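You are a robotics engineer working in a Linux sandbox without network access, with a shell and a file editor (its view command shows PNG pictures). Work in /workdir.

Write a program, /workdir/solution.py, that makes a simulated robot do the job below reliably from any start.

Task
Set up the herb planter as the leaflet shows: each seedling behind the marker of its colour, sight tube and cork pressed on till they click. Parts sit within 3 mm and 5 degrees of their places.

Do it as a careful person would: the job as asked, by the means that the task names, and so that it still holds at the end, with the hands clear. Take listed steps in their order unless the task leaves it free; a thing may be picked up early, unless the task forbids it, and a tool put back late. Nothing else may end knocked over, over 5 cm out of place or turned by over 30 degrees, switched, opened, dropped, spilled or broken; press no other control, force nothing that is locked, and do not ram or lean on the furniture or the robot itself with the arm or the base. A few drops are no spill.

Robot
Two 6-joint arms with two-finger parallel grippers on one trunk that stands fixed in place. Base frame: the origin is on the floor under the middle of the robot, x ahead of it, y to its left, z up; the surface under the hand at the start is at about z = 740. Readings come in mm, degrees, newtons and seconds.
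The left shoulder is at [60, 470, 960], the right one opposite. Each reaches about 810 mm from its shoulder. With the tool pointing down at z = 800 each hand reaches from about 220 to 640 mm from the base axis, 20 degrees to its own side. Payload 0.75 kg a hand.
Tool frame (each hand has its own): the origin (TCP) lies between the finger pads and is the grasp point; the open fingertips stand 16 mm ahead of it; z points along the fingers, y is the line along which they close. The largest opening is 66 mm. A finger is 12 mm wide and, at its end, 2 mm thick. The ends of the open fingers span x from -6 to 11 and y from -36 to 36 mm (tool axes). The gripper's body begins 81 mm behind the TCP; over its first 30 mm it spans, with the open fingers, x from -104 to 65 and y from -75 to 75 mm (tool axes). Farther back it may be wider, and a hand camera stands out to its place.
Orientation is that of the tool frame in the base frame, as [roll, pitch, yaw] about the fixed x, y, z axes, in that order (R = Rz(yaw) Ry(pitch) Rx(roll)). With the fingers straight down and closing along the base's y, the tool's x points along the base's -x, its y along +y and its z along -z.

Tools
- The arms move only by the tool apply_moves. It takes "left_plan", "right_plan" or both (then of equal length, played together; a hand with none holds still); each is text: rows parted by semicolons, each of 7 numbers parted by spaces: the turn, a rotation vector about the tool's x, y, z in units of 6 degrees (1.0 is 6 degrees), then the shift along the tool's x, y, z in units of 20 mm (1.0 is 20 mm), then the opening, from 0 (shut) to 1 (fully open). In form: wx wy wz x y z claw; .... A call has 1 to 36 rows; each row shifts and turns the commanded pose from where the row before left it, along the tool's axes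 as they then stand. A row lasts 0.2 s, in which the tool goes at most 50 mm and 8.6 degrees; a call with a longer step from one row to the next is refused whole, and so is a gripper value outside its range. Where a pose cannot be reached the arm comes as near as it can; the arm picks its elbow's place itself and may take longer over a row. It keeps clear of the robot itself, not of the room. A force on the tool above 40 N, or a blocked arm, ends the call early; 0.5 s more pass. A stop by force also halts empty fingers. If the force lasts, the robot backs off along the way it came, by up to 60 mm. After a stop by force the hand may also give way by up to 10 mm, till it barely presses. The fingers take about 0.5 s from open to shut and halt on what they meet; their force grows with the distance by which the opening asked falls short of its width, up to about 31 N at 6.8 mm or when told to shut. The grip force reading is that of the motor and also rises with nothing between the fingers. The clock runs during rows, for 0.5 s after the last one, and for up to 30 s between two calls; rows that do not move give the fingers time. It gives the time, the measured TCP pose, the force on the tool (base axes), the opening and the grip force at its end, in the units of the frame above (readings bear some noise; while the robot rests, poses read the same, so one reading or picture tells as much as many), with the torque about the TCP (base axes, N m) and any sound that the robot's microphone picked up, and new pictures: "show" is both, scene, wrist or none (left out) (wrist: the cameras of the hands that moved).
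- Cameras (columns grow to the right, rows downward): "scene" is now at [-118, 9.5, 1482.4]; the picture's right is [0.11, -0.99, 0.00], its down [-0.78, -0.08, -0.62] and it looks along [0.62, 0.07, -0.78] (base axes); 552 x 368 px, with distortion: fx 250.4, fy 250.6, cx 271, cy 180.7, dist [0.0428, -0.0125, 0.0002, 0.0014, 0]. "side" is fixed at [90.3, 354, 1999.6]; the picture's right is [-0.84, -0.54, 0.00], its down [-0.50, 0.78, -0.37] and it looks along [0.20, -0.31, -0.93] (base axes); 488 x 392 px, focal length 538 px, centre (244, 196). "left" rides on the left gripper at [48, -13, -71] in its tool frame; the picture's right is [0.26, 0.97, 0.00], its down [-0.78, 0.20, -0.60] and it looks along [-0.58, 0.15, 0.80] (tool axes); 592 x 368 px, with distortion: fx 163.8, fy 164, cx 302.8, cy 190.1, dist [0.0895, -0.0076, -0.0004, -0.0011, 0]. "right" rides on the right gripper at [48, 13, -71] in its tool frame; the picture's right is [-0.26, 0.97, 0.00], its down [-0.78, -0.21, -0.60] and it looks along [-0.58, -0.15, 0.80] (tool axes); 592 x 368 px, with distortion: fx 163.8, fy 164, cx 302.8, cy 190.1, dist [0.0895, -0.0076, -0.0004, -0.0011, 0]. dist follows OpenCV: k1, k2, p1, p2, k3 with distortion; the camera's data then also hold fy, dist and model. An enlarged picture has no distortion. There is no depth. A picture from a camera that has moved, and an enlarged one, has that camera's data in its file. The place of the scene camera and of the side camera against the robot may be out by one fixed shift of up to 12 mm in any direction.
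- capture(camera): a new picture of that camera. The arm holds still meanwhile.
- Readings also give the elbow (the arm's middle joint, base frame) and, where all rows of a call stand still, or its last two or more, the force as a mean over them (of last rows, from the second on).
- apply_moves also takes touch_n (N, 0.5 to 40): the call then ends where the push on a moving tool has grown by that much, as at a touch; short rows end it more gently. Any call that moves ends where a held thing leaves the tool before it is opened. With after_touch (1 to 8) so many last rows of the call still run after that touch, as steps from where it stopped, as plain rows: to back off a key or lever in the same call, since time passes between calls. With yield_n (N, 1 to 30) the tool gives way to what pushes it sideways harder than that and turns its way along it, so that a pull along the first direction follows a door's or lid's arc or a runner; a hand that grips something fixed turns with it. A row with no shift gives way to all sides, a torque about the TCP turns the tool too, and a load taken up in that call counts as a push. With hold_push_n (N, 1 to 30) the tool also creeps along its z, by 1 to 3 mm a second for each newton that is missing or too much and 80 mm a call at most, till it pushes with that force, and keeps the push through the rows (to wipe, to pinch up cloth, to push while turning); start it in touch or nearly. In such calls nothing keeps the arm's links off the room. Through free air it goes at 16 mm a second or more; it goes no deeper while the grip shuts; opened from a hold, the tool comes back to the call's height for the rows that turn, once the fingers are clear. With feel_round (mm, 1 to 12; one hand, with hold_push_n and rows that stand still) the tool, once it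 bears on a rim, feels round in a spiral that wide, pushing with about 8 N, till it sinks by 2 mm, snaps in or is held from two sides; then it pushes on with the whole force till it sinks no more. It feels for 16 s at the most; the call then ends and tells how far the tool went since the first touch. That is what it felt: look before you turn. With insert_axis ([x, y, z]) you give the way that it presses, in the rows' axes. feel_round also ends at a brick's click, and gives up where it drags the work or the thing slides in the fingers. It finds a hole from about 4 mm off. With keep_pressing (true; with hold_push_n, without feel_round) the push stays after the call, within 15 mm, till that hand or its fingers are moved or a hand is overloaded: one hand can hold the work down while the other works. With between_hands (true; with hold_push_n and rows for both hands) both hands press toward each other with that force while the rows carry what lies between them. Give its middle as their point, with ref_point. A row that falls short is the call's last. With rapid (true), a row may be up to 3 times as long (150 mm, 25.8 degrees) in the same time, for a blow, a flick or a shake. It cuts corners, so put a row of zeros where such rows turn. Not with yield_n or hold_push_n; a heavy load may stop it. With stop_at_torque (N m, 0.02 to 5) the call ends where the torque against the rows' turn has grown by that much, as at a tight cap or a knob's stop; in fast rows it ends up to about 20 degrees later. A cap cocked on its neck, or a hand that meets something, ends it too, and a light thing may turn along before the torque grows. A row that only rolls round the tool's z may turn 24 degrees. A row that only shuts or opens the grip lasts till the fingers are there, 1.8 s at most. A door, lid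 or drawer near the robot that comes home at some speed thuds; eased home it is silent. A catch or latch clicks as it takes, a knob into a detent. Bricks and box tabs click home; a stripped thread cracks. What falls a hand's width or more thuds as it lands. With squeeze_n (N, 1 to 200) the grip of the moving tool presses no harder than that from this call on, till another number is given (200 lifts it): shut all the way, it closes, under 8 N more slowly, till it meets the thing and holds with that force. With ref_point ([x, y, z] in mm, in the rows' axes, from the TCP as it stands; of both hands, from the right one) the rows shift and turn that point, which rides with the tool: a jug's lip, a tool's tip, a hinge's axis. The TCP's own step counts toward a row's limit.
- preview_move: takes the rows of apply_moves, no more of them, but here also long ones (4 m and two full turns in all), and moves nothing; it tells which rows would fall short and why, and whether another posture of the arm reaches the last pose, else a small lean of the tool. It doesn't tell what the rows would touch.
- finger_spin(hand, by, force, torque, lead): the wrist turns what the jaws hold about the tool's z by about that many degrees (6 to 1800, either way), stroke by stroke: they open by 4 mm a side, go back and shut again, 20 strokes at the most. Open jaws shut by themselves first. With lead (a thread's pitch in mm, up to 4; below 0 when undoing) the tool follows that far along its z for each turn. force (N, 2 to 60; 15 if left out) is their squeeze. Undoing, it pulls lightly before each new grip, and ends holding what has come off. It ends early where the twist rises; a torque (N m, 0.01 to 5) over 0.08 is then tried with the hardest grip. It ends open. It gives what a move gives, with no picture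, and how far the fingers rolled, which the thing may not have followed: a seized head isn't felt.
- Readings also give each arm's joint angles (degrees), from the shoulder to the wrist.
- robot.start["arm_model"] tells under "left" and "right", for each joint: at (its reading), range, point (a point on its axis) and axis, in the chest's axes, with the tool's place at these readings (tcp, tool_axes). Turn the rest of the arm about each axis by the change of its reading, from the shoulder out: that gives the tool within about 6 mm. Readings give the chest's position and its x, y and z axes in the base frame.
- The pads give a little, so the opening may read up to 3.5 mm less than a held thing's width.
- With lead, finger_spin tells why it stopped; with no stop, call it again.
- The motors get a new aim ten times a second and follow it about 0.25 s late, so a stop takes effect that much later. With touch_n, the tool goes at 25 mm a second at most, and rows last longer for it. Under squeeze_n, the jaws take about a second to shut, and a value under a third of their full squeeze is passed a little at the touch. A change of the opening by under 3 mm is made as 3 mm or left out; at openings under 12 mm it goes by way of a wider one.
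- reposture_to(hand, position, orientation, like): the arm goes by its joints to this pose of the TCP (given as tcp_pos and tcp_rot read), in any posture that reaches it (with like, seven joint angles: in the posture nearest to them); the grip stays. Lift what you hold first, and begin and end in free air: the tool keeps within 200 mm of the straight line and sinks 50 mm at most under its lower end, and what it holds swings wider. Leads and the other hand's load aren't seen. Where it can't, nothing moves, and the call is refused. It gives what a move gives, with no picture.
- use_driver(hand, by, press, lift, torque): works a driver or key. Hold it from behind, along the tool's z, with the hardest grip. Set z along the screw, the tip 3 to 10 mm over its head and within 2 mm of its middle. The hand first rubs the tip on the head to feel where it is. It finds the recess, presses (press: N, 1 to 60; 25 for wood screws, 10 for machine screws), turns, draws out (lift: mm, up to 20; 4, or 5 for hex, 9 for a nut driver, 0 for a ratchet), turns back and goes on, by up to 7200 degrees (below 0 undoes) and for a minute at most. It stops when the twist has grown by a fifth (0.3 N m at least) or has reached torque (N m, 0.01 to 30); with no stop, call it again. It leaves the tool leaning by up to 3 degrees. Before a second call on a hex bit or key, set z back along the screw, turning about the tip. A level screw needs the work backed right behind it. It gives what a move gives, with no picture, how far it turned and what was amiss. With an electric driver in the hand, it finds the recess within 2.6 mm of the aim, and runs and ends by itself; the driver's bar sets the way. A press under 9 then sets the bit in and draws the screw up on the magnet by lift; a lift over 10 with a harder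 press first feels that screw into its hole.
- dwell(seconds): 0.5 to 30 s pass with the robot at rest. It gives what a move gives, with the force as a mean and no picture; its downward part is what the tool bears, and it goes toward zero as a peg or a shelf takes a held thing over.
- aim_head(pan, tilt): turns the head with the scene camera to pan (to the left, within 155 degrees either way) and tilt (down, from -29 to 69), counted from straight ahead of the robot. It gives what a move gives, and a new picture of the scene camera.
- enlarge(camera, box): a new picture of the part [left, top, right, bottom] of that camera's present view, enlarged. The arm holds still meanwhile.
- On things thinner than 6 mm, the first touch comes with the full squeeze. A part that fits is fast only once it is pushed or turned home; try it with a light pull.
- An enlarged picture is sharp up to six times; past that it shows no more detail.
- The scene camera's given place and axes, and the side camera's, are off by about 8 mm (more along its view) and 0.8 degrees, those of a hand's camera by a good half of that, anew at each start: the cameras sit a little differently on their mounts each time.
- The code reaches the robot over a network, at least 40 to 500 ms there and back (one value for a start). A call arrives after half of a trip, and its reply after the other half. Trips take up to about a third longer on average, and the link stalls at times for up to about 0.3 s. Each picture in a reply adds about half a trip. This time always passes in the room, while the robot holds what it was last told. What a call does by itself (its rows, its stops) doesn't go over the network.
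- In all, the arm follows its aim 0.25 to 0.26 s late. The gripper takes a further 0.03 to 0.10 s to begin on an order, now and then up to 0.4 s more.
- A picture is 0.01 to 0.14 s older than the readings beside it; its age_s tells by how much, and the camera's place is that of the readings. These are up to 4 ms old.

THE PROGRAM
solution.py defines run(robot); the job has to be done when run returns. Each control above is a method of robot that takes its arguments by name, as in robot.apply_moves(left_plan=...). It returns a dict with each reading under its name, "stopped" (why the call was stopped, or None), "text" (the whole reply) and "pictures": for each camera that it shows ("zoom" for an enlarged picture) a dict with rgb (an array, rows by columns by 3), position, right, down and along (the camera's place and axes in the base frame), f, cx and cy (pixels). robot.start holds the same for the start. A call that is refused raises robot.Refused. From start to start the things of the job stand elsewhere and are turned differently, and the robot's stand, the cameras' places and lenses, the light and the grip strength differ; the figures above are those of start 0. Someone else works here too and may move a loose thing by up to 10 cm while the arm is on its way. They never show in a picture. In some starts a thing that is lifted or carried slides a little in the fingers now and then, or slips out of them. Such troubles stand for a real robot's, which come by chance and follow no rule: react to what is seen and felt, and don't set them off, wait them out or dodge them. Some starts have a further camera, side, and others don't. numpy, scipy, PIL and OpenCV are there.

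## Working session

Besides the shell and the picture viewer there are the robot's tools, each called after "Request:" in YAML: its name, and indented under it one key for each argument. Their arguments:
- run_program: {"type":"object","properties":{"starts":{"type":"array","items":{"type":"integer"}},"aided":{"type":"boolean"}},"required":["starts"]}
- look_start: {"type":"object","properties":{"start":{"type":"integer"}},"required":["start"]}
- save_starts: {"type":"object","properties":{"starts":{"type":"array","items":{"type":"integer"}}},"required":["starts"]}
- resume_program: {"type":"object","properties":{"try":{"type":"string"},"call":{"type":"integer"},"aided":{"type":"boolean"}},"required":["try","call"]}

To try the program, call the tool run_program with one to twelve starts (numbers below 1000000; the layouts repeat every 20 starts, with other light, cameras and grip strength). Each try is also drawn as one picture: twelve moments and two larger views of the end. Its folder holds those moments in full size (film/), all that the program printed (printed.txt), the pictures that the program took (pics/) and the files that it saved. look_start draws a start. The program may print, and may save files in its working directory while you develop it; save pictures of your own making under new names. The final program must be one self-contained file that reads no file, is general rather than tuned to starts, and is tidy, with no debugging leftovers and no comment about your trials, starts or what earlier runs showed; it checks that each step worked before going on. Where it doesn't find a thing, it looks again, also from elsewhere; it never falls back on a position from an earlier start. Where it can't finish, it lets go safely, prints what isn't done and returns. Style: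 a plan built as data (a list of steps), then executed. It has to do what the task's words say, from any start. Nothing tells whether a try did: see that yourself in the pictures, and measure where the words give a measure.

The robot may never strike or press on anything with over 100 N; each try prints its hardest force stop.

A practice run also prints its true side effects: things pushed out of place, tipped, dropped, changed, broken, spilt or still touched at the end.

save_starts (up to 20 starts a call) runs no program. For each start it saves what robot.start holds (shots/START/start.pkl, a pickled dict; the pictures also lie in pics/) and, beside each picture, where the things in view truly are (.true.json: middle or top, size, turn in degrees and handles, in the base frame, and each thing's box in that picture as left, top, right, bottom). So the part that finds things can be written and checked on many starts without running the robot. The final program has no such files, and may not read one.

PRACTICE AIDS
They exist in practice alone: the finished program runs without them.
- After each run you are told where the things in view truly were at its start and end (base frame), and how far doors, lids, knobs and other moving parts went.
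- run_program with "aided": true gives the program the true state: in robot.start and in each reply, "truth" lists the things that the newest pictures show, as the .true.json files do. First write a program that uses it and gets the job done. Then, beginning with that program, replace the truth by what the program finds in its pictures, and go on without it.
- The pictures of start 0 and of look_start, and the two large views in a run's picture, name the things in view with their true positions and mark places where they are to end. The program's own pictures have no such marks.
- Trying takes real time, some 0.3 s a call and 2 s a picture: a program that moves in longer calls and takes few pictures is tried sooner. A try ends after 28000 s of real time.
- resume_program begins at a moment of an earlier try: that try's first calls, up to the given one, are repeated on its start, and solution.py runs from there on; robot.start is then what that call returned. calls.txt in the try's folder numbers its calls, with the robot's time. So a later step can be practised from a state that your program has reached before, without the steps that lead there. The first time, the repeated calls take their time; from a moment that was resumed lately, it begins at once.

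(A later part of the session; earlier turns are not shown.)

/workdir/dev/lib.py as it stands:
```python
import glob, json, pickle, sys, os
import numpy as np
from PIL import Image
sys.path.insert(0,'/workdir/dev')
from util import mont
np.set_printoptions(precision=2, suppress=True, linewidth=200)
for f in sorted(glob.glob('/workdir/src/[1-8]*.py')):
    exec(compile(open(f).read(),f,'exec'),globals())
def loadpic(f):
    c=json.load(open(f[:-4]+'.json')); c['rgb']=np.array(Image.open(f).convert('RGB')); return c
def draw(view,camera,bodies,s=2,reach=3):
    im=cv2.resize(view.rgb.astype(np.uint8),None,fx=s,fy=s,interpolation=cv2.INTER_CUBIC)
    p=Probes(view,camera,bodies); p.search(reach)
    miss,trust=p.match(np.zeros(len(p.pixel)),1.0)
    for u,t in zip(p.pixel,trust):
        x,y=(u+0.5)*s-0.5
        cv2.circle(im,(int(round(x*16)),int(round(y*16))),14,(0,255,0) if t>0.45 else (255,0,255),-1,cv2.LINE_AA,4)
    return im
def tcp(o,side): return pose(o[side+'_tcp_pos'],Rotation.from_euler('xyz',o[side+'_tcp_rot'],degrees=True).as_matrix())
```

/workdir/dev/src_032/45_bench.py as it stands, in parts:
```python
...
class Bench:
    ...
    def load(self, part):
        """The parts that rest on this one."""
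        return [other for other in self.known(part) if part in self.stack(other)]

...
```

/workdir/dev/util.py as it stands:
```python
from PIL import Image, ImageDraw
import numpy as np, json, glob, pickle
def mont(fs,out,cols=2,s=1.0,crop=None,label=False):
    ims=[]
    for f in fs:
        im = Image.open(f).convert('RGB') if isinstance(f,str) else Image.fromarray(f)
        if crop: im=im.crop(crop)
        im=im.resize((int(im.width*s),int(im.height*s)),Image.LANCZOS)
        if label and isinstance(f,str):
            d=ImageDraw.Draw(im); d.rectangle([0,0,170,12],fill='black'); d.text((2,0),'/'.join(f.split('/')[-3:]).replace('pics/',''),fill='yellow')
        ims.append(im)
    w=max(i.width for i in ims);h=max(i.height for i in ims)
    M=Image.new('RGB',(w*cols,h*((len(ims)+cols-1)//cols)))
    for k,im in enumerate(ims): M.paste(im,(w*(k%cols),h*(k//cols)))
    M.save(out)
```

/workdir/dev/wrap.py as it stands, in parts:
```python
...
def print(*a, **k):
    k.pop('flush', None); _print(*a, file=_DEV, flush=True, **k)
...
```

```bash
cd /workdir && sed -i 's/\\|PRESS\\|calib/\\|PRESS\\|shut\\|PUT [^s]\\|PUT s[^t]\\|FETCH.*lean 0\\|SCOUT \\|survey missing\\|calib/' dev/dr && N=45 dev/dr '034*'
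```

```text
== 034_start200
#80 SLIP deck at [420.7 -11.2 850.4] from [391.9 -7.9 752. ] 
#86 search deck 0.99/0r 0.66/0r 0.59/0r 0.49/0r 
#164 SLIP tube at [528.9 162.5 858.1] from [533.3 192.1 752. ] 
#170 search tube 0.98/0r 0.82/0r 0.75/0r 0.73/0r 
#240 PUT stop (np.float64(-45.0), np.float64(-20.0), np.float64(0.0)) gap 30.2 h-55 t17
#358 SLIP pot at [437.7 40.3 844. ] from [302.9 103. 752. ] 
#364 search pot 0.97/0r 0.45/0r 0.32/0r 0.32/0r 
#425 SLIP pot at [487.4 -61.2 850.5] from [303.1 20.4 752. ] 
#431 search pot 0.98/0r 0.35/0r 0.32/0r 0.29/0r 
#487 SLIP parsley seedling at [510.3 -76.4 853.7] from [303.4 -56.6 752. ] 
#493 search parsley seedling 1.0/0r 0.49/0r 0.48/0r 0.45/0r 
#549 SLIP basil seedling at [361.6 -94.4 849. ] from [ 303.3 -126.5 752. ] 
#555 search basil seedling 1.0/0r 0.98/0r 0.73/0r 0.58/0r 
The planter is set up.
#755 END real 1619s cpu 348s
== 034_start203
#81 SLIP deck at [494.7 -66. 836. ] from [377.3 -63.7 752. ] 
#87 search trough 0.33/0r 0.3/0r 0.28/0r 0.27/0r 
#87 search deck 0.2/0r 0.18/0r 0.17/0r 0.1/0r 
#87 search float 0.42/0r 0.4/0r 0.35/0r 0.34/0r 
 TILTED level float [514.0, 69.0, 793.0] -86.0 9
Trouble: the right camera does not show the kit where it was
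#94 search trough 0.33/0r 0.3/0r 0.28/0r 0.26/0r 
#94 search deck 0.22/0r 0.21/0r 0.16/0r 0.1/0r 
#94 search float 0.43/0r 0.4/0r 0.39/0r 0.39/0r 
#101 search trough 0.33/0r 0.31/0r 0.27/0r 0.26/0r 
#101 search deck 0.17/0r 0.16/0r 0.15/0r 0.1/0r 
#101 search float 0.44/0r 0.38/0r 0.35/0r 0.3/0r 
#108 search trough 0.33/0r 0.3/0r 0.28/0r 0.25/0r 
#108 search deck 0.19/0r 0.18/0r 0.15/0r 0.1/0r 
#108 search float 0.44/0r 0.4/0r 0.35/0r 0.26/0r 
#115 search trough 0.33/0r 0.3/0r 0.27/0r 0.24/0r 
#115 search deck 0.2/0r 0.18/0r 0.16/0r 0.1/0r 
#115 search float 0.45/0r 0.37/0r 0.35/0r 0.33/0r 
#122 search trough 0.33/0r 0.3/0r 0.27/0r 0.26/0r 
#122 search deck 0.19/0r 0.18/0r 0.16/0r 0.1/0r 
#122 search float 0.43/0r 0.38/0r 0.35/0r 0.26/0r 
#129 search trough 0.32/0r 0.3/0r 0.27/0r 0.25/0r 
#129 search deck 0.18/0r 0.17/0r 0.14/0r 0.1/0r 
#129 search float 0.42/0r 0.37/0r 0.34/0r 0.33/0r 
#136 search deck 0.23/0r 0.18/0r 0.18/0r 0.11/0r 
#136 search float 0.46/0r 0.37/0r 0.33/0r 0.32/0r 
#138 STEP FAILED deck
#143 search trough 0.33/0r 0.29/0r 0.27/0r 0.25/0r 
#143 search float 0.51/0r 0.45/0r 0.45/0r 0.39/0r 
#158 SLIP basil-m at [463. -15.8 826.8] from [ 515.6 -268.8 752. ] 
#164 search trough 0.33/0r 0.29/0r 0.28/0r 0.26/0r 
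#164 search basil-m 0.61/0r 0.36/0r 0.17/0r 0.0/0r 
#164 search float 0.43/0r 0.4/0r 0.36/0r 0.33/0r 
#171 search basil-m 0.55/0r 0.42/0r 0.2/0r 0.0/0r 
#171 search float 0.44/0r 0.4/0r 0.4/0r 0.38/0r 
#178 search basil-m 0.41/0r 0.39/0r 0.25/0r 0.0/0r 
#178 search float 0.43/0r 0.41/0r 0.39/0r 0.38/0r 
#185 search trough 0.33/0r 0.3/0r 0.27/0r 0.25/0r 
#185 search basil-m 0.54/0r 0.48/0r 0.13/0r 0.02/0r 
#185 search float 0.38/0r 0.37/0r 0.36/0r 0.34/0r 
#192 search basil-m 0.45/0r 0.43/0r 0.19/0r 0.02/0r 
#192 search float 0.41/0r 0.4/0r 0.39/0r 0.35/0r 
#199 search basil-m 0.65/0r 0.37/0r 0.23/0r 0.0/0r 
#199 search float 0.44/0r 0.41/0r 0.37/0r 0.37/0r 
#206 search basil-m 0.53/0r 0.5/0r 0.16/0r 0.0/0r 
== 034_start206
#36 SLIP float at [625.1 182.2 808.1] from [504.1 256.2 752. ] 
#42 search float 0.44/0r 0.42/0r 0.38/0r 0.34/0r 
 TILTED level float [605.0, 142.0, 781.0] 143.0 113
#46 clues float 0.8/90r 0.52/90r 0.31/90r 0.29/0r [[628.0, 152.0, 766.0], [623.0, 142.0, 765.0]]
#54 examine float 0.88/116a 0.81/99a 0.81/99a 0.81/98a 
#54 SCOUTED float [618.9 153.6 784.5] lean 116 toward -100 roll -2 
#54 DISLODGE float [618.9 153.6 784.5] lean 116 toward -100 roll -2
Trouble: no hand can get at the float
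#59 search float 0.44/0r 0.43/0r 0.36/0r 0.35/0r 
#63 clues float 0.79/90r 0.49/90r 0.31/0r 0.29/0r [[629.0, 152.0, 766.0], [625.0, 143.0, 765.0]]
#71 examine float 0.76/98a 0.75/97a 0.73/95a 0.69/84a 
#71 SCOUTED float [615.4 152. 789.5] lean 98 toward -111 roll 2 
#71 DISLODGE float [615.4 152. 789.5] lean 98 toward -111 roll 2
#76 search float 0.36/0r 0.35/0r 0.3/0r 0.3/0r 
#80 clues float 0.75/90r 0.47/90r 0.45/0r 0.38/90r [[628.0, 152.0, 766.0], [624.0, 141.0, 765.0]]
#88 examine float 0.86/107a 0.85/107a 0.84/106a 0.82/102a 
#88 SCOUTED float [616.6 152.6 787.8] lean 107 toward -106 roll 1 
#88 DISLODGE float [616.6 152.6 787.8] lean 107 toward -106 roll 1
#93 search float 0.44/0r 0.38/0r 0.34/0r 0.34/0r 
#97 clues float 0.8/90r 0.5/90r 0.4/90r 0.32/0r [[629.0, 152.0, 766.0], [625.0, 142.0, 765.0]]
#105 examine float 0.86/107a 0.85/106a 0.83/105a 0.73/116a 
#105 SCOUTED float [617. 152.4 787.2] lean 107 toward -106 roll 1 
#105 DISLODGE float [617. 152.4 787.2] lean 107 toward -106 roll 1
#110 search float 0.46/0r 0.36/0r 0.33/0r 0.32/0r 
#114 clues float 0.74/90r 0.48/90r 0.41/0r 0.39/90r [[629.0, 154.0, 766.0], [625.0, 143.0, 765.0]]
#122 examine float 0.87/106a 0.82/98a 0.82/97a 0.77/116a 
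#122 SCOUTED float [616.3 152.4 788.3] lean 106 toward -106 roll 2 
#122 DISLODGE float [616.3 152.4 788.3] lean 106 toward -106 roll 2
#127 search float 0.46/0r 0.43/0r 0.36/0r 0.33/0r 
#131 clues float 0.75/90r 0.48/90r 0.34/90r 0.34/0r [[629.0, 154.0, 766.0], [625.0, 143.0, 765.0]]
#139 examine float 0.85/105a 0.84/105a 0.8/116a 0.76/104a 
#139 SCOUTED float [615.9 152.4 788.9] lean 105 toward -107 roll -1 
#139 DISLODGE float [615.9 152.4 788.9] lean 105 toward -107 roll -1
#144 search float 0.43/0r 0.4/0r 0.36/0r 0.34/0r 
#148 clues float 0.73/90r 0.48/90r 0.44/90r 0.44/0r [[628.0, 152.0, 766.0], [625.0, 142.0, 765.0]]
#156 examine float 0.81/98a 0.8/98a 0.77/116a 0.75/91a 
#156 SCOUTED float [615.5 152. 789.6] lean 98 toward -110 roll -0 
#156 DISLODGE float [615.5 152. 789.6] lean 98 toward -110 roll -0
#161 search float 0.39/0r 0.39/0r 0.38/0r 0.35/0r 
#165 clues float 0.79/90r 0.44/90r 0.34/90r 0.23/0r [[628.0, 152.0, 766.0], [625.0, 142.0, 765.0]]
#173 examine float 0.87/106a 0.82/100a 0.82/98a 0.81/98a 
#173 SCOUTED float [616.4 152.4 788.1] lean 106 toward -106 roll 2 
#173 DISLODGE float [616.4 152.4 788.1] lean 106 toward -106 roll 2
#173 STEP FAILED float
#193 SLIP deck at [626.8 58.3 829.6] from [507.9 55.6 752. ] 
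== 034_start208
#144 SLIP tube at [596.5 112.8 855.7] from [604.1 143.6 752. ] 
#150 search tube 0.93/0r 0.8/0r 0.78/0r 0.47/0r 
#210 PUT stop (np.float64(-45.0), np.float64(-20.0), np.float64(0.0)) gap 30.2 h-55 t28
#320 SLIP pot at [560.6 -40.8 850.7] from [373. 55.5 752. ] 
#326 search pot 0.98/0r 0.75/0r 0.58/0r 0.4/0r 
#381 SLIP pot at [376.3 -25.2 854.7] from [373.1 -28. 752. ] 
#387 search pot 0.97/0r 0.31/0r 0.29/0r 0.26/0r 
 #405 ['stopped in row 7 (right hand): the held thing left the tool; the commanded pose is now the measured one']
#405 SLIP pot at [375.3 -25.5 779.6] from [375.7 -24.9 752. ] ['move', 'fetch', 'advance'] F [-1. -2.1 -0.7]
#411 search pot 0.97/0r 0.67/0r 0.25/0r 0.25/0r 
#500 SLIP basil seedling at [535.3 -41.1 841.1] from [ 373.1 -175.6 752. ] 
#506 search basil seedling 0.54/0r 0.52/0r 0.37/0r 0.0/0r 
 TILTED basil seedling [436.0, -46.0, 769.0] -173.0 90
#510 clues basil seedling 0.9/87r 0.62/87r 0.52/87r 0.39/87r [[454.0, -46.0, 768.0], [455.0, -61.0, 762.0], [635.0, -485.0, 744.0]]
#518 examine basil seedling 0.96/89a 0.79/87r 0.56/111a 0.55/138a 
#518 SCOUTED basil seedling [453.3 -47.3 769.1] lean 89 toward 98 roll -2 
#518 FETCH basil seedling [458.5 -85.5 768.5] lean 89 left h-82 t37
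#518 GRASP left h-82 t37 pad [ 0. 0. 45.2] width 33.0
Trouble: the basil seedling does not sit in its place
#567 search basil seedling 1.0/0r 0.42/0r 0.36/0r 0.35/0r 
#656 SLIP basil-m at [ 600.7 -104.5 897.6] from [ 599.6 -261.6 752. ] 
#662 search basil-m 0.57/0r 0.55/0r 0.48/0r 0.42/0r 
 TILTED basil-m [630.0, -231.0, 754.0] -102.0 90
#666 clues basil-m 0.86/90r 0.48/0r 0.38/90r 0.37/90r [[683.0, -208.0, 742.0], [540.0, -198.0, 780.0]]
#674 examine basil-m 0.94/90a 0.93/89a 0.93/89a 0.92/90r 
#674 SCOUTED basil-m [ 648.4 -232.2 754. ] lean 90 toward 168 roll -0 
#674 DISLODGE basil-m [ 648.4 -232.2 754. ] lean 90 toward 168 roll -0
#674 GRASP right h-178 t13 pad [-4.2 -0.7 15.2] width 13.9
#696 search basil-m 0.58/0r 0.51/0r 0.4/0r 0.4/0r 
 TILTED basil-m [433.0, -77.0, 754.0] -88.0 90
#700 clues basil-m 1.0/90r 0.55/90r 0.47/90r 0.36/90r [[451.0, -80.0, 754.0], [445.0, -79.0, 762.0], [427.0, -78.0, 762.0]]
#708 examine basil-m 0.96/90r 0.95/89a 0.95/89a 0.95/89a 
#708 SCOUTED basil-m [451. -79.5 754. ] lean 90 toward -178 roll -0 
#708 FETCH basil-m [478. -78.5 754. ] lean 90 right h2 t35
#708 GRASP right h2 t35 pad [-6.4 0. 43. ] width 36.0
#817 SLIP chives-m at [ 482.2 -236.3 842.6] from [ 458.2 -261.8 752. ] 
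#823 search chives-m 0.37/0r 0.0/0r 0.0/0r 0.0/0r 
 TILTED chives-m [468.0, -223.0, 763.0] -49.0 109
#827 clues chives-m 0.72/90r 0.39/90r 0.3/90r 0.23/90r [[489.0, -227.0, 754.0], [488.0, -222.0, 761.0], [402.0, -384.0, 748.0]]
#835 examine chives-m 0.98/109a 0.98/109a 0.97/109a 0.97/109a 
#835 SCOUTED chives-m [ 485.7 -224.7 763.2] lean 109 toward 42 roll 0 
#835 DISLODGE chives-m [ 485.7 -224.7 763.2] lean 109 toward 42 roll 0
#835 GRASP right h73 t8 pad [-1.3 -2.7 28.8] width 27.8
#848 SLIP chives-m at [ 469.5 -240.8 802.3] from [ 467. -241.2 771.8] ['move', 'dislodge', 'advance'] F [ 0.9 1.1 -1.8]
#854 search chives-m 0.35/0r 0.0/0r 0.0/0r 0.0/0r 
== 034_start210
#73 SLIP deck at [491.8 35.8 848.9] from [440.9 40. 752. ] 
#79 search deck 0.99/0r 0.63/0r 0.59/0r 0.49/0r 
#205 SLIP cork at [530.4 161.1 892.2] from [511.1 244.1 752. ] 
#211 search cork 0.99/0r 0.67/0r 0.34/0r 0.25/0r 
#232 PUT stop (np.float64(-45.0), np.float64(-20.0), np.float64(0.0)) gap 30.4 h-54 t15
#312 SLIP pot at [424.7 193.1 859.8] from [350.4 233.9 752. ] 
#321 search pot 0.97/0r 0.39/0r 0.35/0r 0.32/0r 
#410 SLIP pot at [534.9 -19.5 842.3] from [352.5 69.2 752. ] 
#416 search pot 0.99/0r 0.37/0r 0.33/0r 0.28/0r 
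#507 SLIP basil seedling at [428.9 -28. 846.7] from [353.2 -78.9 752. ] 
#513 search basil seedling 0.97/0r 0.77/0r 0.66/0r 0.3/0r 
#602 PUT stop (-44.6, -70.0, 28) gap 34.7 h1 t30
#603 SLIP basil-m at [528.1 -49. 853.8] from [ 580.7 -164.4 752. ] 
#609 search basil-m 0.47/0r 0.47/0r 0.38/0r 0.21/0r 
 TILTED basil-m [567.0, -128.0, 776.0] -89.0 40
#613 clues basil-m 0.64/90r 0.47/0r 0.39/90r 0.34/90r [[575.0, -143.0, 766.0], [587.0, -153.0, 775.0]]
#621 examine basil-m 0.86/40a 0.59/36a 0.36/91a 0.32/40a 
#621 SCOUTED basil-m [ 565.8 -132.8 775.4] lean 40 toward -89 roll -40 
#621 DISLODGE basil-m [ 565.8 -132.8 775.4] lean 40 toward -89 roll -40
#621 GRASP right h88 t22 pad [-2.2 -6.1 23.4] width 8.8
#643 search basil-m 0.42/0r 0.39/0r 0.33/0r 0.29/0r 
 TILTED basil-m [435.0, 16.0, 767.0] -98.0 68
#647 clues basil-m 0.41/90r 0.33/0r 0.32/0r 0.26/0r [[435.0, 10.0, 761.0], [439.0, -12.0, 761.0]]
#655 examine basil-m 0.57/152a 0.54/16a 0.52/102a 0.49/102a 
#663 examine basil-m 0.54/19a 0.49/153a 0.44/122a 0.37/107a 
#668 clues basil-m 0.32/0r 0.31/0r 0.31/0r 0.26/90r [[436.0, 10.0, 761.0]]
#673 clues basil-m 0.5/90r 0.4/90r 0.35/0r 0.18/0r [[435.0, -2.0, 761.0]]
#678 clues basil-m 0.37/90r 0.28/0r 0.26/90r 0.26/0r [[442.0, 11.0, 759.0], [455.0, -4.0, 759.0]]
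#683 clues basil-m 0.05/90r 0.02/0r 0.01/90r 0.0/90r []
#688 clues basil-m 0.32/0r 0.31/90r 0.25/0r 0.21/90r [[508.0, -43.0, 788.0], [521.0, -109.0, 770.0]]
#696 examine basil-m 0.28/3a 0.17/20a 0.15/62a 0.12/17a 
#704 examine basil-m 0.2/2a 0.18/90r 0.14/90r 0.13/126a 
#709 clues basil-m 0.88/90r 0.44/0r 0.32/0r 0.28/0r [[582.0, 211.0, 754.0], [520.0, 76.0, 781.0], [519.0, 135.0, 781.0]]
#717 examine basil-m 0.41/8a 0.22/48a 0.22/43a 0.21/34a 
#725 examine basil-m 0.09/0r 0.08/0r 0.08/0r 0.07/90r 
#733 examine basil-m 0.08/90r 0.07/90r 0.07/22a 0.07/0r 
#738 clues basil-m 0.38/0r 0.33/0r 0.28/0r 0.27/0r [[528.0, -114.0, 768.0]]
#743 clues basil-m 0.19/0r 0.16/90r 0.15/90r 0.12/0r []
#748 clues basil-m 0.34/0r 0.25/90r 0.24/0r 0.18/90r [[440.0, 21.0, 758.0], [457.0, 15.0, 758.0]]
#756 examine basil-m 0.42/60a 0.38/90a 0.36/111a 0.35/53a 
#761 clues basil-m 0.3/90r 0.24/0r 0.08/90r 0.0/90r []
#766 clues basil-m 0.4/90r 0.38/0r 0.38/0r 0.32/90r [[585.0, -114.0, 779.0], [540.0, -115.0, 775.0]]
Traceback (most recent call last):
 File "solution.py", line 2298, in run
 try: _run(Spy(robot))
== 034_start214
#91 SLIP deck at [ 417.4 -109.6 849.3] from [ 392.1 -112.6 752. ] 
#97 search deck 0.99/0r 0.61/0r 0.56/0r 0.44/0r 
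#168 SLIP tube at [508.4 16.3 832.3] from [535.7 87.9 752. ] 
#174 search tube 0.93/0r 0.78/0r 0.72/0r 0.5/0r 
#290 SLIP pot at [302.6 84.2 884.8] from [303.5 84. 752. ] 
Trouble: row 3 steps farther than a row can; nothing moved
#301 search pot 0.97/0r 0.29/0r 0.28/0r 0.27/0r 
#432 SLIP parsley seedling at [ 483.8 -170.2 855. ] from [ 303.6 -158.5 752. ] 
#438 search parsley seedling 1.0/0r 1.0/0r 0.69/0r 0.41/0r 
#557 SLIP basil-m at [ 525.2 -145.3 899.3] from [ 529.6 -317.2 752. ] 
#563 search basil-m 0.77/0r 0.73/0r 0.5/0r 0.48/0r 
 TILTED basil-m [607.0, -223.0, 752.0] -89.0 111
#567 clues basil-m 0.35/0r 0.32/90r 0.3/0r 0.23/90r [[471.0, 1.0, 769.0], [470.0, -130.0, 776.0]]
#575 examine basil-m 0.15/0r 0.13/162a 0.13/32a 0.12/133a 
#583 examine basil-m 0.07/0r 0.07/0r 0.05/90r 0.05/90r 
#587 clues basil-m 0.78/90r 0.53/0r 0.47/90r 0.41/90r [[608.0, -233.0, 742.0], [609.0, -230.0, 748.0], [508.0, -258.0, 812.0]]
#595 examine basil-m 0.88/112a 0.87/112a 0.42/120a 0.39/131a 
#595 SCOUTED basil-m [ 604.7 -230. 752.7] lean 112 toward 1 roll 0 
#595 DISLODGE basil-m [ 604.7 -230. 752.7] lean 112 toward 1 roll 0
Trouble: no hand can get at the basil-m
#600 search basil-m 0.77/0r 0.69/0r 0.46/0r 0.45/0r 
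#604 clues basil-m 0.92/90r 0.67/0r 0.52/90r 0.39/0r [[610.0, -231.0, 742.0], [608.0, -230.0, 749.0], [507.0, -258.0, 812.0]]
#612 examine basil-m 0.85/112a 0.84/112a 0.42/130a 0.38/106a 
#612 SCOUTED basil-m [ 604.9 -230.4 752. ] lean 112 toward 1 roll 1 
#612 DISLODGE basil-m [ 604.9 -230.4 752. ] lean 112 toward 1 roll 1
#617 search basil-m 0.68/0r 0.65/0r 0.63/0r 0.45/0r 
#621 clues basil-m 0.93/90r 0.56/90r 0.51/0r 0.42/90r [[609.0, -231.0, 742.0], [608.0, -230.0, 749.0], [488.0, -257.0, 813.0]]
#629 examine basil-m 0.83/112a 0.82/112a 0.47/150a 0.36/103a 
#629 SCOUTED basil-m [ 604.7 -230.4 752.8] lean 112 toward 1 roll 1 
#629 DISLODGE basil-m [ 604.7 -230.4 752.8] lean 112 toward 1 roll 1
#634 search basil-m 0.75/0r 0.51/0r 0.42/0r 0.42/0r 
#638 clues basil-m 0.96/90r 0.57/0r 0.53/90r 0.49/0r [[610.0, -231.0, 742.0], [609.0, -230.0, 749.0], [510.0, -258.0, 813.0]]
#646 examine basil-m 0.83/112a 0.82/112a 0.41/154a 0.38/122a 
#646 SCOUTED basil-m [ 604.7 -230.4 752.9] lean 112 toward 1 roll 1 
#646 DISLODGE basil-m [ 604.7 -230.4 752.9] lean 112 toward 1 roll 1
#651 search basil-m 0.7/0r 0.68/0r 0.49/0r 0.43/0r 
#655 clues basil-m 0.94/90r 0.56/90r 0.53/0r 0.46/0r [[610.0, -231.0, 742.0], [609.0, -231.0, 749.0], [513.0, -258.0, 812.0]]
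#663 examine basil-m 0.82/112a 0.45/124a 0.38/151a 0.34/32a 
#663 SCOUTED basil-m [ 604.8 -230.4 752.5] lean 112 toward 1 roll 1 
#663 DISLODGE basil-m [ 604.8 -230.4 752.5] lean 112 toward 1 roll 1
#668 search basil-m 0.82/0r 0.62/0r 0.52/0r 0.44/0r 
#668 DISLODGE basil-m [ 562.3 -220.9 779. ] lean 0 toward 73 roll -0
Trouble: the right camera does not show the basil-m where it was
#679 search basil-m 0.53/0r 0.5/0r 0.48/0r 0.48/0r 
#683 clues basil-m 0.97/90r 0.8/90r 0.48/90r 0.42/90r [[610.0, -231.0, 742.0], [471.0, -224.0, 788.0], [471.0, -147.0, 788.0]]
```

```bash
cd /workdir && grep -A32 Traceback runs/034_start210/dev.txt | cut -c1-160 | tail -14; W=200 dev/lg 034_start214 284 302; W=150 dev/lg 034_start208 540 567 | grep -v "line_up\|sink"; N=200 dev/dr '034*208' | tail -22;  N=200 dev/dr '034*206' | tail -42
```

```text
  File "solution.py", line 2050, in advance
    return self.scout(part)
           ~~~~~~~~~~^^^^^^
  File "solution.py", line 2185, in g
    try: return f(s, *a, **k)
                ~^^^^^^^^^^^^
  File "solution.py", line 1878, in scout
    part.pose = bench.examine(part, *self.peer(hand, spot, 45, CROSSWISE))
                ~~~~~~~~~~~~~^^^^^^^^^^^^^^^^^^^^^^^^^^^^^^^^^^^^^^^^^^^^^
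  File "solution.py", line 2220, in g
    r = f0(s, part, view, camera, *a)
  File "solution.py", line 1137, in examine
    found += self.askew(part, views, camera, masks, patch)
             ~~~~~~~~~~^^^^^^^^^^^^^^^^^^^^^^^^^^^^^^^^^^^
#284 sink 1 [0.2 0.3 0.8 0.1 -0.6 0.3] F [-0.9 -0.4 2.8]
#285 shut 51.1
#287 fit2 right d=[0.2 0 0.2 -0.3 0.2 -0.1] 0.95 | pot [-0.4 -0.3 0.3 0 0 0.1] 594/0.74
#289 PUT basil pot gap 51.1 h65 t20
#290 FORCED DROP at row 4 of 22
#290 SLIP pot at [302.6 84.2 884.8] from [303.5 84 752] ['travel', 'arrive', 'put'] F [0.5 0.7 -2.7]
Trouble: the pot has slipped out of the right hand
Trouble: row 3 steps farther than a row can; nothing moved
#301 search pot 0.97/0r 0.29/0r 0.28/0r 0.27/0r 
#301 survey missing [] float 0.00
#301 FETCH pot [302.2 82.9 752] lean 0 right h65 t20 t 549.2
#540 fit3 left d=[-0.4 4 -4.1 -0.5 0.4 -0.1] 0.90 | basil seedling [2.6 0.4 -1.9 0.2 -0.8 0.7] 164/0.99
#540 off [-1 4.8 36.2 1.5 -0.1 0.5] gap 32.2 F [-1.2 0.6 0.1]
#543 fit1 left d=[0.9 0.4 0.3 0.1 0.1 -0.1] 0.86 | basil seedling [0 0 0 0 0.1 0.1] 161/0.99
#543 off [0.2 -1.6 34.6 0.1 -0.2 0] gap 32.2 F [-6.2 3.7 0.7]
#551 fit1 left d=[-0.3 0.2 -0.2 -0.1 0 0.1] 0.86 | basil seedling [0.4 -0.1 -0.4 -0.1 0.3 -0.5] 156/0.89
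#551 off [-1.1 1.5 25.6 0.6 1 0] gap 32.1 F [-5.8 2.9 0.6]
#554 fit1 left d=[0 0.2 0.3 0 -0.1 0] 0.91 | basil seedling [1.2 0 -1.1 -0.2 1.2 -0.8] 129/0.80
#554 off [-3.3 0.4 4.2 -0.7 1.3 0.2] gap 32.1 F [0.2 -1 1.1]
#555 push 5 [-2.4 0.7 -1.9 1.8 -1.2 -1] F [-3.6 1.1 8.9]
#557 fit3 left d=[-0.3 0.5 0 0 0 0] 0.92 | basil seedling [-3.3 0.8 1.1 -0.9 -7 -6.2] 97/0.83
#557 off [2 9 0.2 9.2 -1.9 2.3] gap 32.1 F [-3.6 1.1 8.9]
#562 fit1 left d=[-0.1 -0.4 -0.4 0 0.1 0.1] 0.93 | basil seedling [-0.7 0.6 0 -0.1 0 0] 8/0.50
#562 off [1 10.4 0 0 0.1 2.2] gap 45.0 F [2.5 -1.3 -2.7]
Trouble: the basil seedling does not sit in its place
#567 search basil seedling 1.0/0r 0.42/0r 0.36/0r 0.35/0r 
#567 survey missing [] float 0.00
#567 FETCH basil seedling [581.4 13.2 790.2] lean 0 right h39 t40 t 850.0
#854 search chives-m 0.35/0r 0.0/0r 0.0/0r 0.0/0r 
 TILTED chives-m [466.0, -222.0, 754.0] -53.0 90
#858 clues chives-m 1.0/90r 0.57/90r 0.35/0r 0.3/0r [[485.0, -223.0, 754.0], [485.0, -221.0, 761.0], [403.0, -383.0, 748.0]]
#866 examine chives-m 0.98/91a 0.97/91a 0.97/91a 0.97/91a 
#866 SCOUTED chives-m [ 484.2 -223.2 754.8] lean 91 toward 37 roll -0 
#866 DISLODGE chives-m [ 484.2 -223.2 754.8] lean 91 toward 37 roll -0
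#866 GRASP right h119 t2 pad [-2.5 17.3 43.5] width 23.1
#891 search chives-m 0.36/0r 0.31/0r 0.26/0r 0.0/0r 
 TILTED chives-m [437.0, -74.0, 754.0] -55.0 90
#895 clues chives-m 0.99/90r 0.54/90r 0.31/0r 0.28/90r [[455.0, -76.0, 754.0], [456.0, -74.0, 761.0], [412.0, -379.0, 746.0]]
#903 examine chives-m 0.94/91a 0.94/91a 0.94/91a 0.93/91a 
#903 SCOUTED chives-m [455.1 -76. 754. ] lean 90 toward 35 roll -0 
#903 FETCH chives-m [433. -91.6 754. ] lean 90 right h35 t15
#903 GRASP right h35 t15 pad [-4.2 0. 43. ] width 36.0
#919 PUT stop (np.float64(-45.0), np.float64(-20.0), np.float64(0.0)) gap 34.8 h90 t16
#930 FETCH chives-m [ 453.4 -102.7 754. ] lean 90 right h89 t5
#930 GRASP right h89 t5 pad [-2.7 0. 43. ] width 36.0
#947 PUT stop (np.float64(0.0), np.float64(-20.0), np.float64(0.0)) gap 34.8 h150 t6
#958 FETCH chives-m [520.9 -89.3 754. ] lean 90 right h-30 t35
#958 GRASP right h-30 t35 pad [-6.4 0. 43. ] width 36.0
The planter is set up.
#1096 END real 2299s cpu 642s
#220 DISLODGE deck [673.8 48.1 763.5] lean 0 toward -5 roll 0
#220 STEP FAILED deck
Trouble: the right camera does not show the kit where it was
#249 PUT stop (-44.6, -70.0, 28) gap 34.9 h-0 t50
 TILTED level float [604.0, 145.0, 786.0] 165.0 89
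#260 PUT stop (-44.6, -70.0, 28) gap 34.9 h-0 t44
 TILTED bamboo deck [605.0, 45.0, 811.0] -90.0 7
Trouble: the left camera does not show the trough where it was
Trouble: the left camera does not show the kit where it was
#354 SLIP basil-m at [421.9 371. 943.9] from [580.2 -13.3 780. ] 
#354 STEP FAILED basil-m
 TILTED basil-m [521.0, 383.0, 749.0] 5.0 90
#360 DISLODGE chives-m [ 503.2 -149.3 779. ] lean 0 toward -94 roll 0
#387 search chives-m 0.57/0r 0.54/0r 0.0/0r 0.0/0r 
 TILTED chives-m [461.0, -64.0, 754.0] -92.0 90
#391 clues chives-m 1.0/90r 0.45/90r 0.38/0r 0.37/0r [[474.0, -53.0, 754.0], [643.0, -23.0, 797.0], [462.0, -52.0, 762.0]]
#399 examine chives-m 0.97/90a 0.96/90a 0.96/90a 0.96/90a 
#399 SCOUTED chives-m [473.8 -53.1 754. ] lean 90 toward 178 roll 0 
#399 FETCH chives-m [500.8 -54.2 754. ] lean 90 right h178 t15
#399 GRASP right h178 t15 pad [-4.2 0. 43. ] width 36.0
#417 PUT stop (np.float64(-45.0), np.float64(-65.0), np.float64(0.0)) gap 34.9 h90 t15
#428 FETCH chives-m [502. -32.4 754. ] lean 90 left h90 t35
#428 GRASP left h90 t35 pad [-5.9 0. 43. ] width 36.0
#477 search trough 0.59/0r 0.45/0r 0.43/0r 0.34/0r 
#477 search deck 0.68/0r 0.63/0r 0.55/0r 0.52/0r 
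#485 search trough 0.6/0r 0.43/0r 0.42/0r 0.37/0r 
#485 search deck 0.64/0r 0.63/0r 0.59/0r 0.39/0r 
#486 SLIP chives-m at [555.1 176.2 854.9] from [501.3 -31. 753.4] 
#492 search trough 0.6/0r 0.44/0r 0.44/0r 0.36/0r 
#492 search deck 0.7/0r 0.65/0r 0.53/0r 0.46/0r 
#492 search chives-m 0.52/0r 0.36/0r 0.29/0r 0.0/0r 
 TILTED chives-m [549.0, 208.0, 754.0] 73.0 90
#499 search trough 0.61/0r 0.44/0r 0.43/0r 0.35/0r 
#499 search deck 0.92/0r 0.87/0r 0.73/0r 0.7/0r 
#499 search chives-m 0.52/0r 0.35/0r 0.31/0r 0.0/0r 
#506 search chives-m 0.58/0r 0.33/0r 0.32/0r 0.0/0r 
#513 search chives-m 0.62/0r 0.33/0r 0.33/0r 0.0/0r 
#515 STEP FAILED chives-m
#601 STEP FAILED parsley-m
 TILTED parsley-m [588.0, -166.0, 770.0] -107.0 90
Not done: float, deck, sight tube, cork, basil pot, chives pot, parsley pot, parsley seedling, basil seedling, chives seedling, basil-m, chives-m, par
#618 END real 1833s cpu 610s
```

```bash
cd /workdir && grep -A60 Traceback runs/034_start210/dev.txt | grep -B8 "Error" | cut -c1-160; N=200 dev/dr '034*206' | sed -n '45,60p'; cd dev; python3 - <<'E'
from lib import *
for r in ('034_start214',):
    J=pickle.load(open('/workdir/runs/%s/joint.pkl'%r,'rb'))
    for e in J:
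        if 289<=e['call']<=294: print(e['call'],e['by'],e['aim0'],e['q0'],len(e['aims']),'\n',np.array(e['aims'])[:5],e['sag'])
E
ls ../runs/034_start203/pics | sed -n '30,44p'
```

```text
  File "solution.py", line 1109, in askew
    frame = scan(views[-1], camera, shape, [pose(axes=frame[:3, :3])],
            ~~~~^^^^^^^^^^^^^^^^^^^^^^^^^^^^^^^^^^^^^^^^^^^^^^^^^^^^^^
                 frame[:3, 3] + shifts, 4, 1)[0][1]
                 ^^^^^^^^^^^^^^^^^^^^^^^^^^^^
  File "solution.py", line 736, in scan
    found += [(value, pose(spot) @ attitude) for value, spot in zip(score, spots)]
                                                                    ^^^^^
UnboundLocalError: cannot access local variable 'score' where it is not associated with a value
#173 STEP FAILED float
#193 SLIP deck at [626.8 58.3 829.6] from [507.9 55.6 752. ] 
#199 search deck 0.96/0r 0.91/0r 0.89/0r 0.74/0r 
 TILTED level float [603.0, 145.0, 786.0] 165.0 89
 TILTED bamboo deck [604.0, 45.0, 811.0] -90.0 7
#199 DISLODGE deck [673.8 50. 763.5] lean 0 toward -2 roll 0
Trouble: no hand can get at the deck
#202 DISLODGE deck [673.9 49.6 763.5] lean 0 toward -4 roll 0
#205 DISLODGE deck [673.8 49.3 763.5] lean 0 toward -4 roll 0
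#208 DISLODGE deck [673.8 48.6 763.5] lean 0 toward -5 roll 0
#211 DISLODGE deck [673.7 48.6 763.5] lean 0 toward -5 roll 0
#214 DISLODGE deck [673.7 48.5 763.5] lean 0 toward -5 roll 0
#217 DISLODGE deck [673.8 48.2 763.5] lean 0 toward -5 roll 0
#220 DISLODGE deck [673.8 48.1 763.5] lean 0 toward -5 roll 0
#220 STEP FAILED deck
Trouble: the right camera does not show the kit where it was
289 ['follow', 'move', 'fetch', 'advance', 'succeeds'] [67.99 47.   65.95 -4.05 44.42  2.61] [67.81 49.98 64.84 -4.67 45.    2.99] 7 
 [[68.03 47.2  65.73 -4.04 44.3   2.78]
 [68.03 46.59 65.56 -4.03 44.83  2.73]
 [68.06 46.18 65.41 -4.01 45.36  2.68]
 [68.09 45.78 65.25 -4.   45.9   2.63]
 [68.13 45.39 65.07 -3.99 46.45  2.59]] [ 0.25 -1.97  1.08  0.63 -0.7  -0.22]
290 ['follow', 'travel', 'arrive', 'put', 'advance'] [68.2  44.64 64.65 -3.96 47.58  2.49] [67.83 47.7  63.86 -4.54 47.97  2.65] 21 
 [[68.19 44.86 64.75 -3.91 47.27  2.43]
 [68.23 43.17 63.82 -3.86 49.64  2.36]
 [68.24 41.86 62.65 -3.81 52.14  2.28]
 [68.25 40.71 61.18 -3.76 54.77  2.2 ]
 [68.26 39.75 59.4  -3.72 57.53  2.13]] [ 0.25 -1.97  1.08  0.63 -0.7  -0.22]
291 ['set_fingers', 'recover', 'succeeds', 'carry_out', '_co3'] [ 15.4  -21.3  119.66  -3.01  82.48  11.58] [ 15.23 -20.63 119.81  -1.92  81.54  10.77] 0 
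 [] [ 0.14 -0.47 -0.15 -0.99  0.79  0.71]
292 ['follow', 'move', 'recover', 'succeeds', 'carry_out'] [ 15.4  -21.3  119.66  -3.01  82.48  11.58] [ 15.04 -21.21 120.29  -2.22  81.69  10.82] 9 
 [[ 15.32 -22.31 119.75  -3.21  82.48  11.54]
 [ 15.36 -22.6  118.85  -3.21  83.42  11.55]
 [ 15.36 -22.71 118.04  -3.21  84.36  11.55]
 [ 15.36 -22.81 117.21  -3.21  85.29  11.56]
 [ 15.37 -22.9  116.37  -3.21  86.21  11.57]] [ 0.14 -0.47 -0.15 -0.99  0.79  0.71]
293 ['set_fingers', 'recover', 'succeeds', 'carry_out', '_co3'] [68.36 39.65 55.43 -3.95 63.07  2.05] [68.1  41.62 54.35 -4.58 63.77  2.27] 0 
 [] [ 0.25 -1.97  1.08  0.63 -0.7  -0.22]
294 ['follow', 'move', 'recover', 'succeeds', 'carry_out'] [68.36 39.65 55.43 -3.95 63.07  2.05] [68.13 41.34 53.72 -4.39 64.18  2.27] 9 
 [[68.37 38.6  54.71 -3.76 63.48  2.06]
 [68.37 38.31 53.96 -3.75 64.32  2.03]
 [68.37 38.24 53.19 -3.74 65.17  2.01]
 [68.38 38.18 52.39 -3.73 66.03  1.99]
 [68.39 38.15 51.56 -3.73 66.91  1.97]] [ 0.25 -1.97  1.08  0.63 -0.7  -0.22]
025_right.png
029_left.json
029_left.png
033_left.json
033_left.png
034_zoom.json
034_zoom.png
041_left.json
041_left.png
042_zoom.json
042_zoom.png
048_left.json
048_left.png
049_zoom.json
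049_zoom.png
```

```bash
cd /workdir; ls; ls dev; wc -l src/*.py dev/src*/*.py 2>/dev/null | tail -40; cat dev/opt.json; cat dev/build.sh
```

```text
dev
pics
runs
shots
solution.py
src
start0
D.pkl
ba.py
build.sh
dr
e1.py
e2.py
ed.py
exp1.py
exp2.py
exp3.py
exp4.py
exp5.py
exp6.py
exp_head.py
fin.py
finger.pkl
jl.py
lg
lib.py
model0.py
o.png
o1.png
opt.json
pecks.py
plot.py
poses.pkl
seat.py
show.py
src_021
src_023
src_026
src_029
src_030
src_032
st.py
sv.py
t1.py
t10.py
t11.py
t12.py
t13.py
t14.py
t15.py
t16.py
t17.py
t2.py
t20.py
t21.py
t22.py
t23.py
t24.py
t25.py
t26.py
t3.py
t30.py
t31.py
t32.py
t33.py
t34.py
t35.py
t36.py
t37.py
t38.py
t4.py
t40.py
t41.py
t42.py
t43.py
t44.py
t45.py
t5.py
t50.py
t51.py
t52.py
t53.py
t6.py
t60.py
t61.py
t62.py
t63.py
t64.py
t65.py
t66.py
t67.py
t7.py
t8.py
t9.py
tr
util.py
wrap.py
   235 dev/src_023/50_hand.py
   206 dev/src_023/55_reach.py
   275 dev/src_023/60_job.py
    84 dev/src_026/10_base.py
   156 dev/src_026/20_shapes.py
   156 dev/src_026/25_kit.py
   380 dev/src_026/30_vision.py
    62 dev/src_026/40_chain.py
   193 dev/src_026/45_bench.py
   235 dev/src_026/50_hand.py
   213 dev/src_026/55_reach.py
   281 dev/src_026/60_job.py
    84 dev/src_029/10_base.py
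   157 dev/src_029/20_shapes.py
   161 dev/src_029/25_kit.py
   383 dev/src_029/30_vision.py
    62 dev/src_029/40_chain.py
   208 dev/src_029/45_bench.py
   274 dev/src_029/50_hand.py
   212 dev/src_029/55_reach.py
   330 dev/src_029/60_job.py
    88 dev/src_030/10_base.py
   164 dev/src_030/20_shapes.py
   165 dev/src_030/25_kit.py
   383 dev/src_030/30_vision.py
    62 dev/src_030/40_chain.py
   230 dev/src_030/45_bench.py
   274 dev/src_030/50_hand.py
   223 dev/src_030/55_reach.py
   346 dev/src_030/60_job.py
    89 dev/src_032/10_base.py
   166 dev/src_032/20_shapes.py
   167 dev/src_032/25_kit.py
   418 dev/src_032/30_vision.py
    62 dev/src_032/40_chain.py
   278 dev/src_032/45_bench.py
   274 dev/src_032/50_hand.py
   269 dev/src_032/55_reach.py
   392 dev/src_032/60_job.py
 13122 total
{"drops":6,"rows":10,"seed":1}
#!/bin/bash
cd /workdir
python3 - "$@" <<'P'
import glob,sys
s='\n\n\n'.join(open(f).read().strip('\n') for f in sorted(glob.glob('src/*.py')))+'\n'
if 'final' not in sys.argv: s+=open('dev/wrap.py').read()
open('solution.py','w').write(s);compile(s,'s','exec');print(len(s.split('\n')),'lines')
P
```

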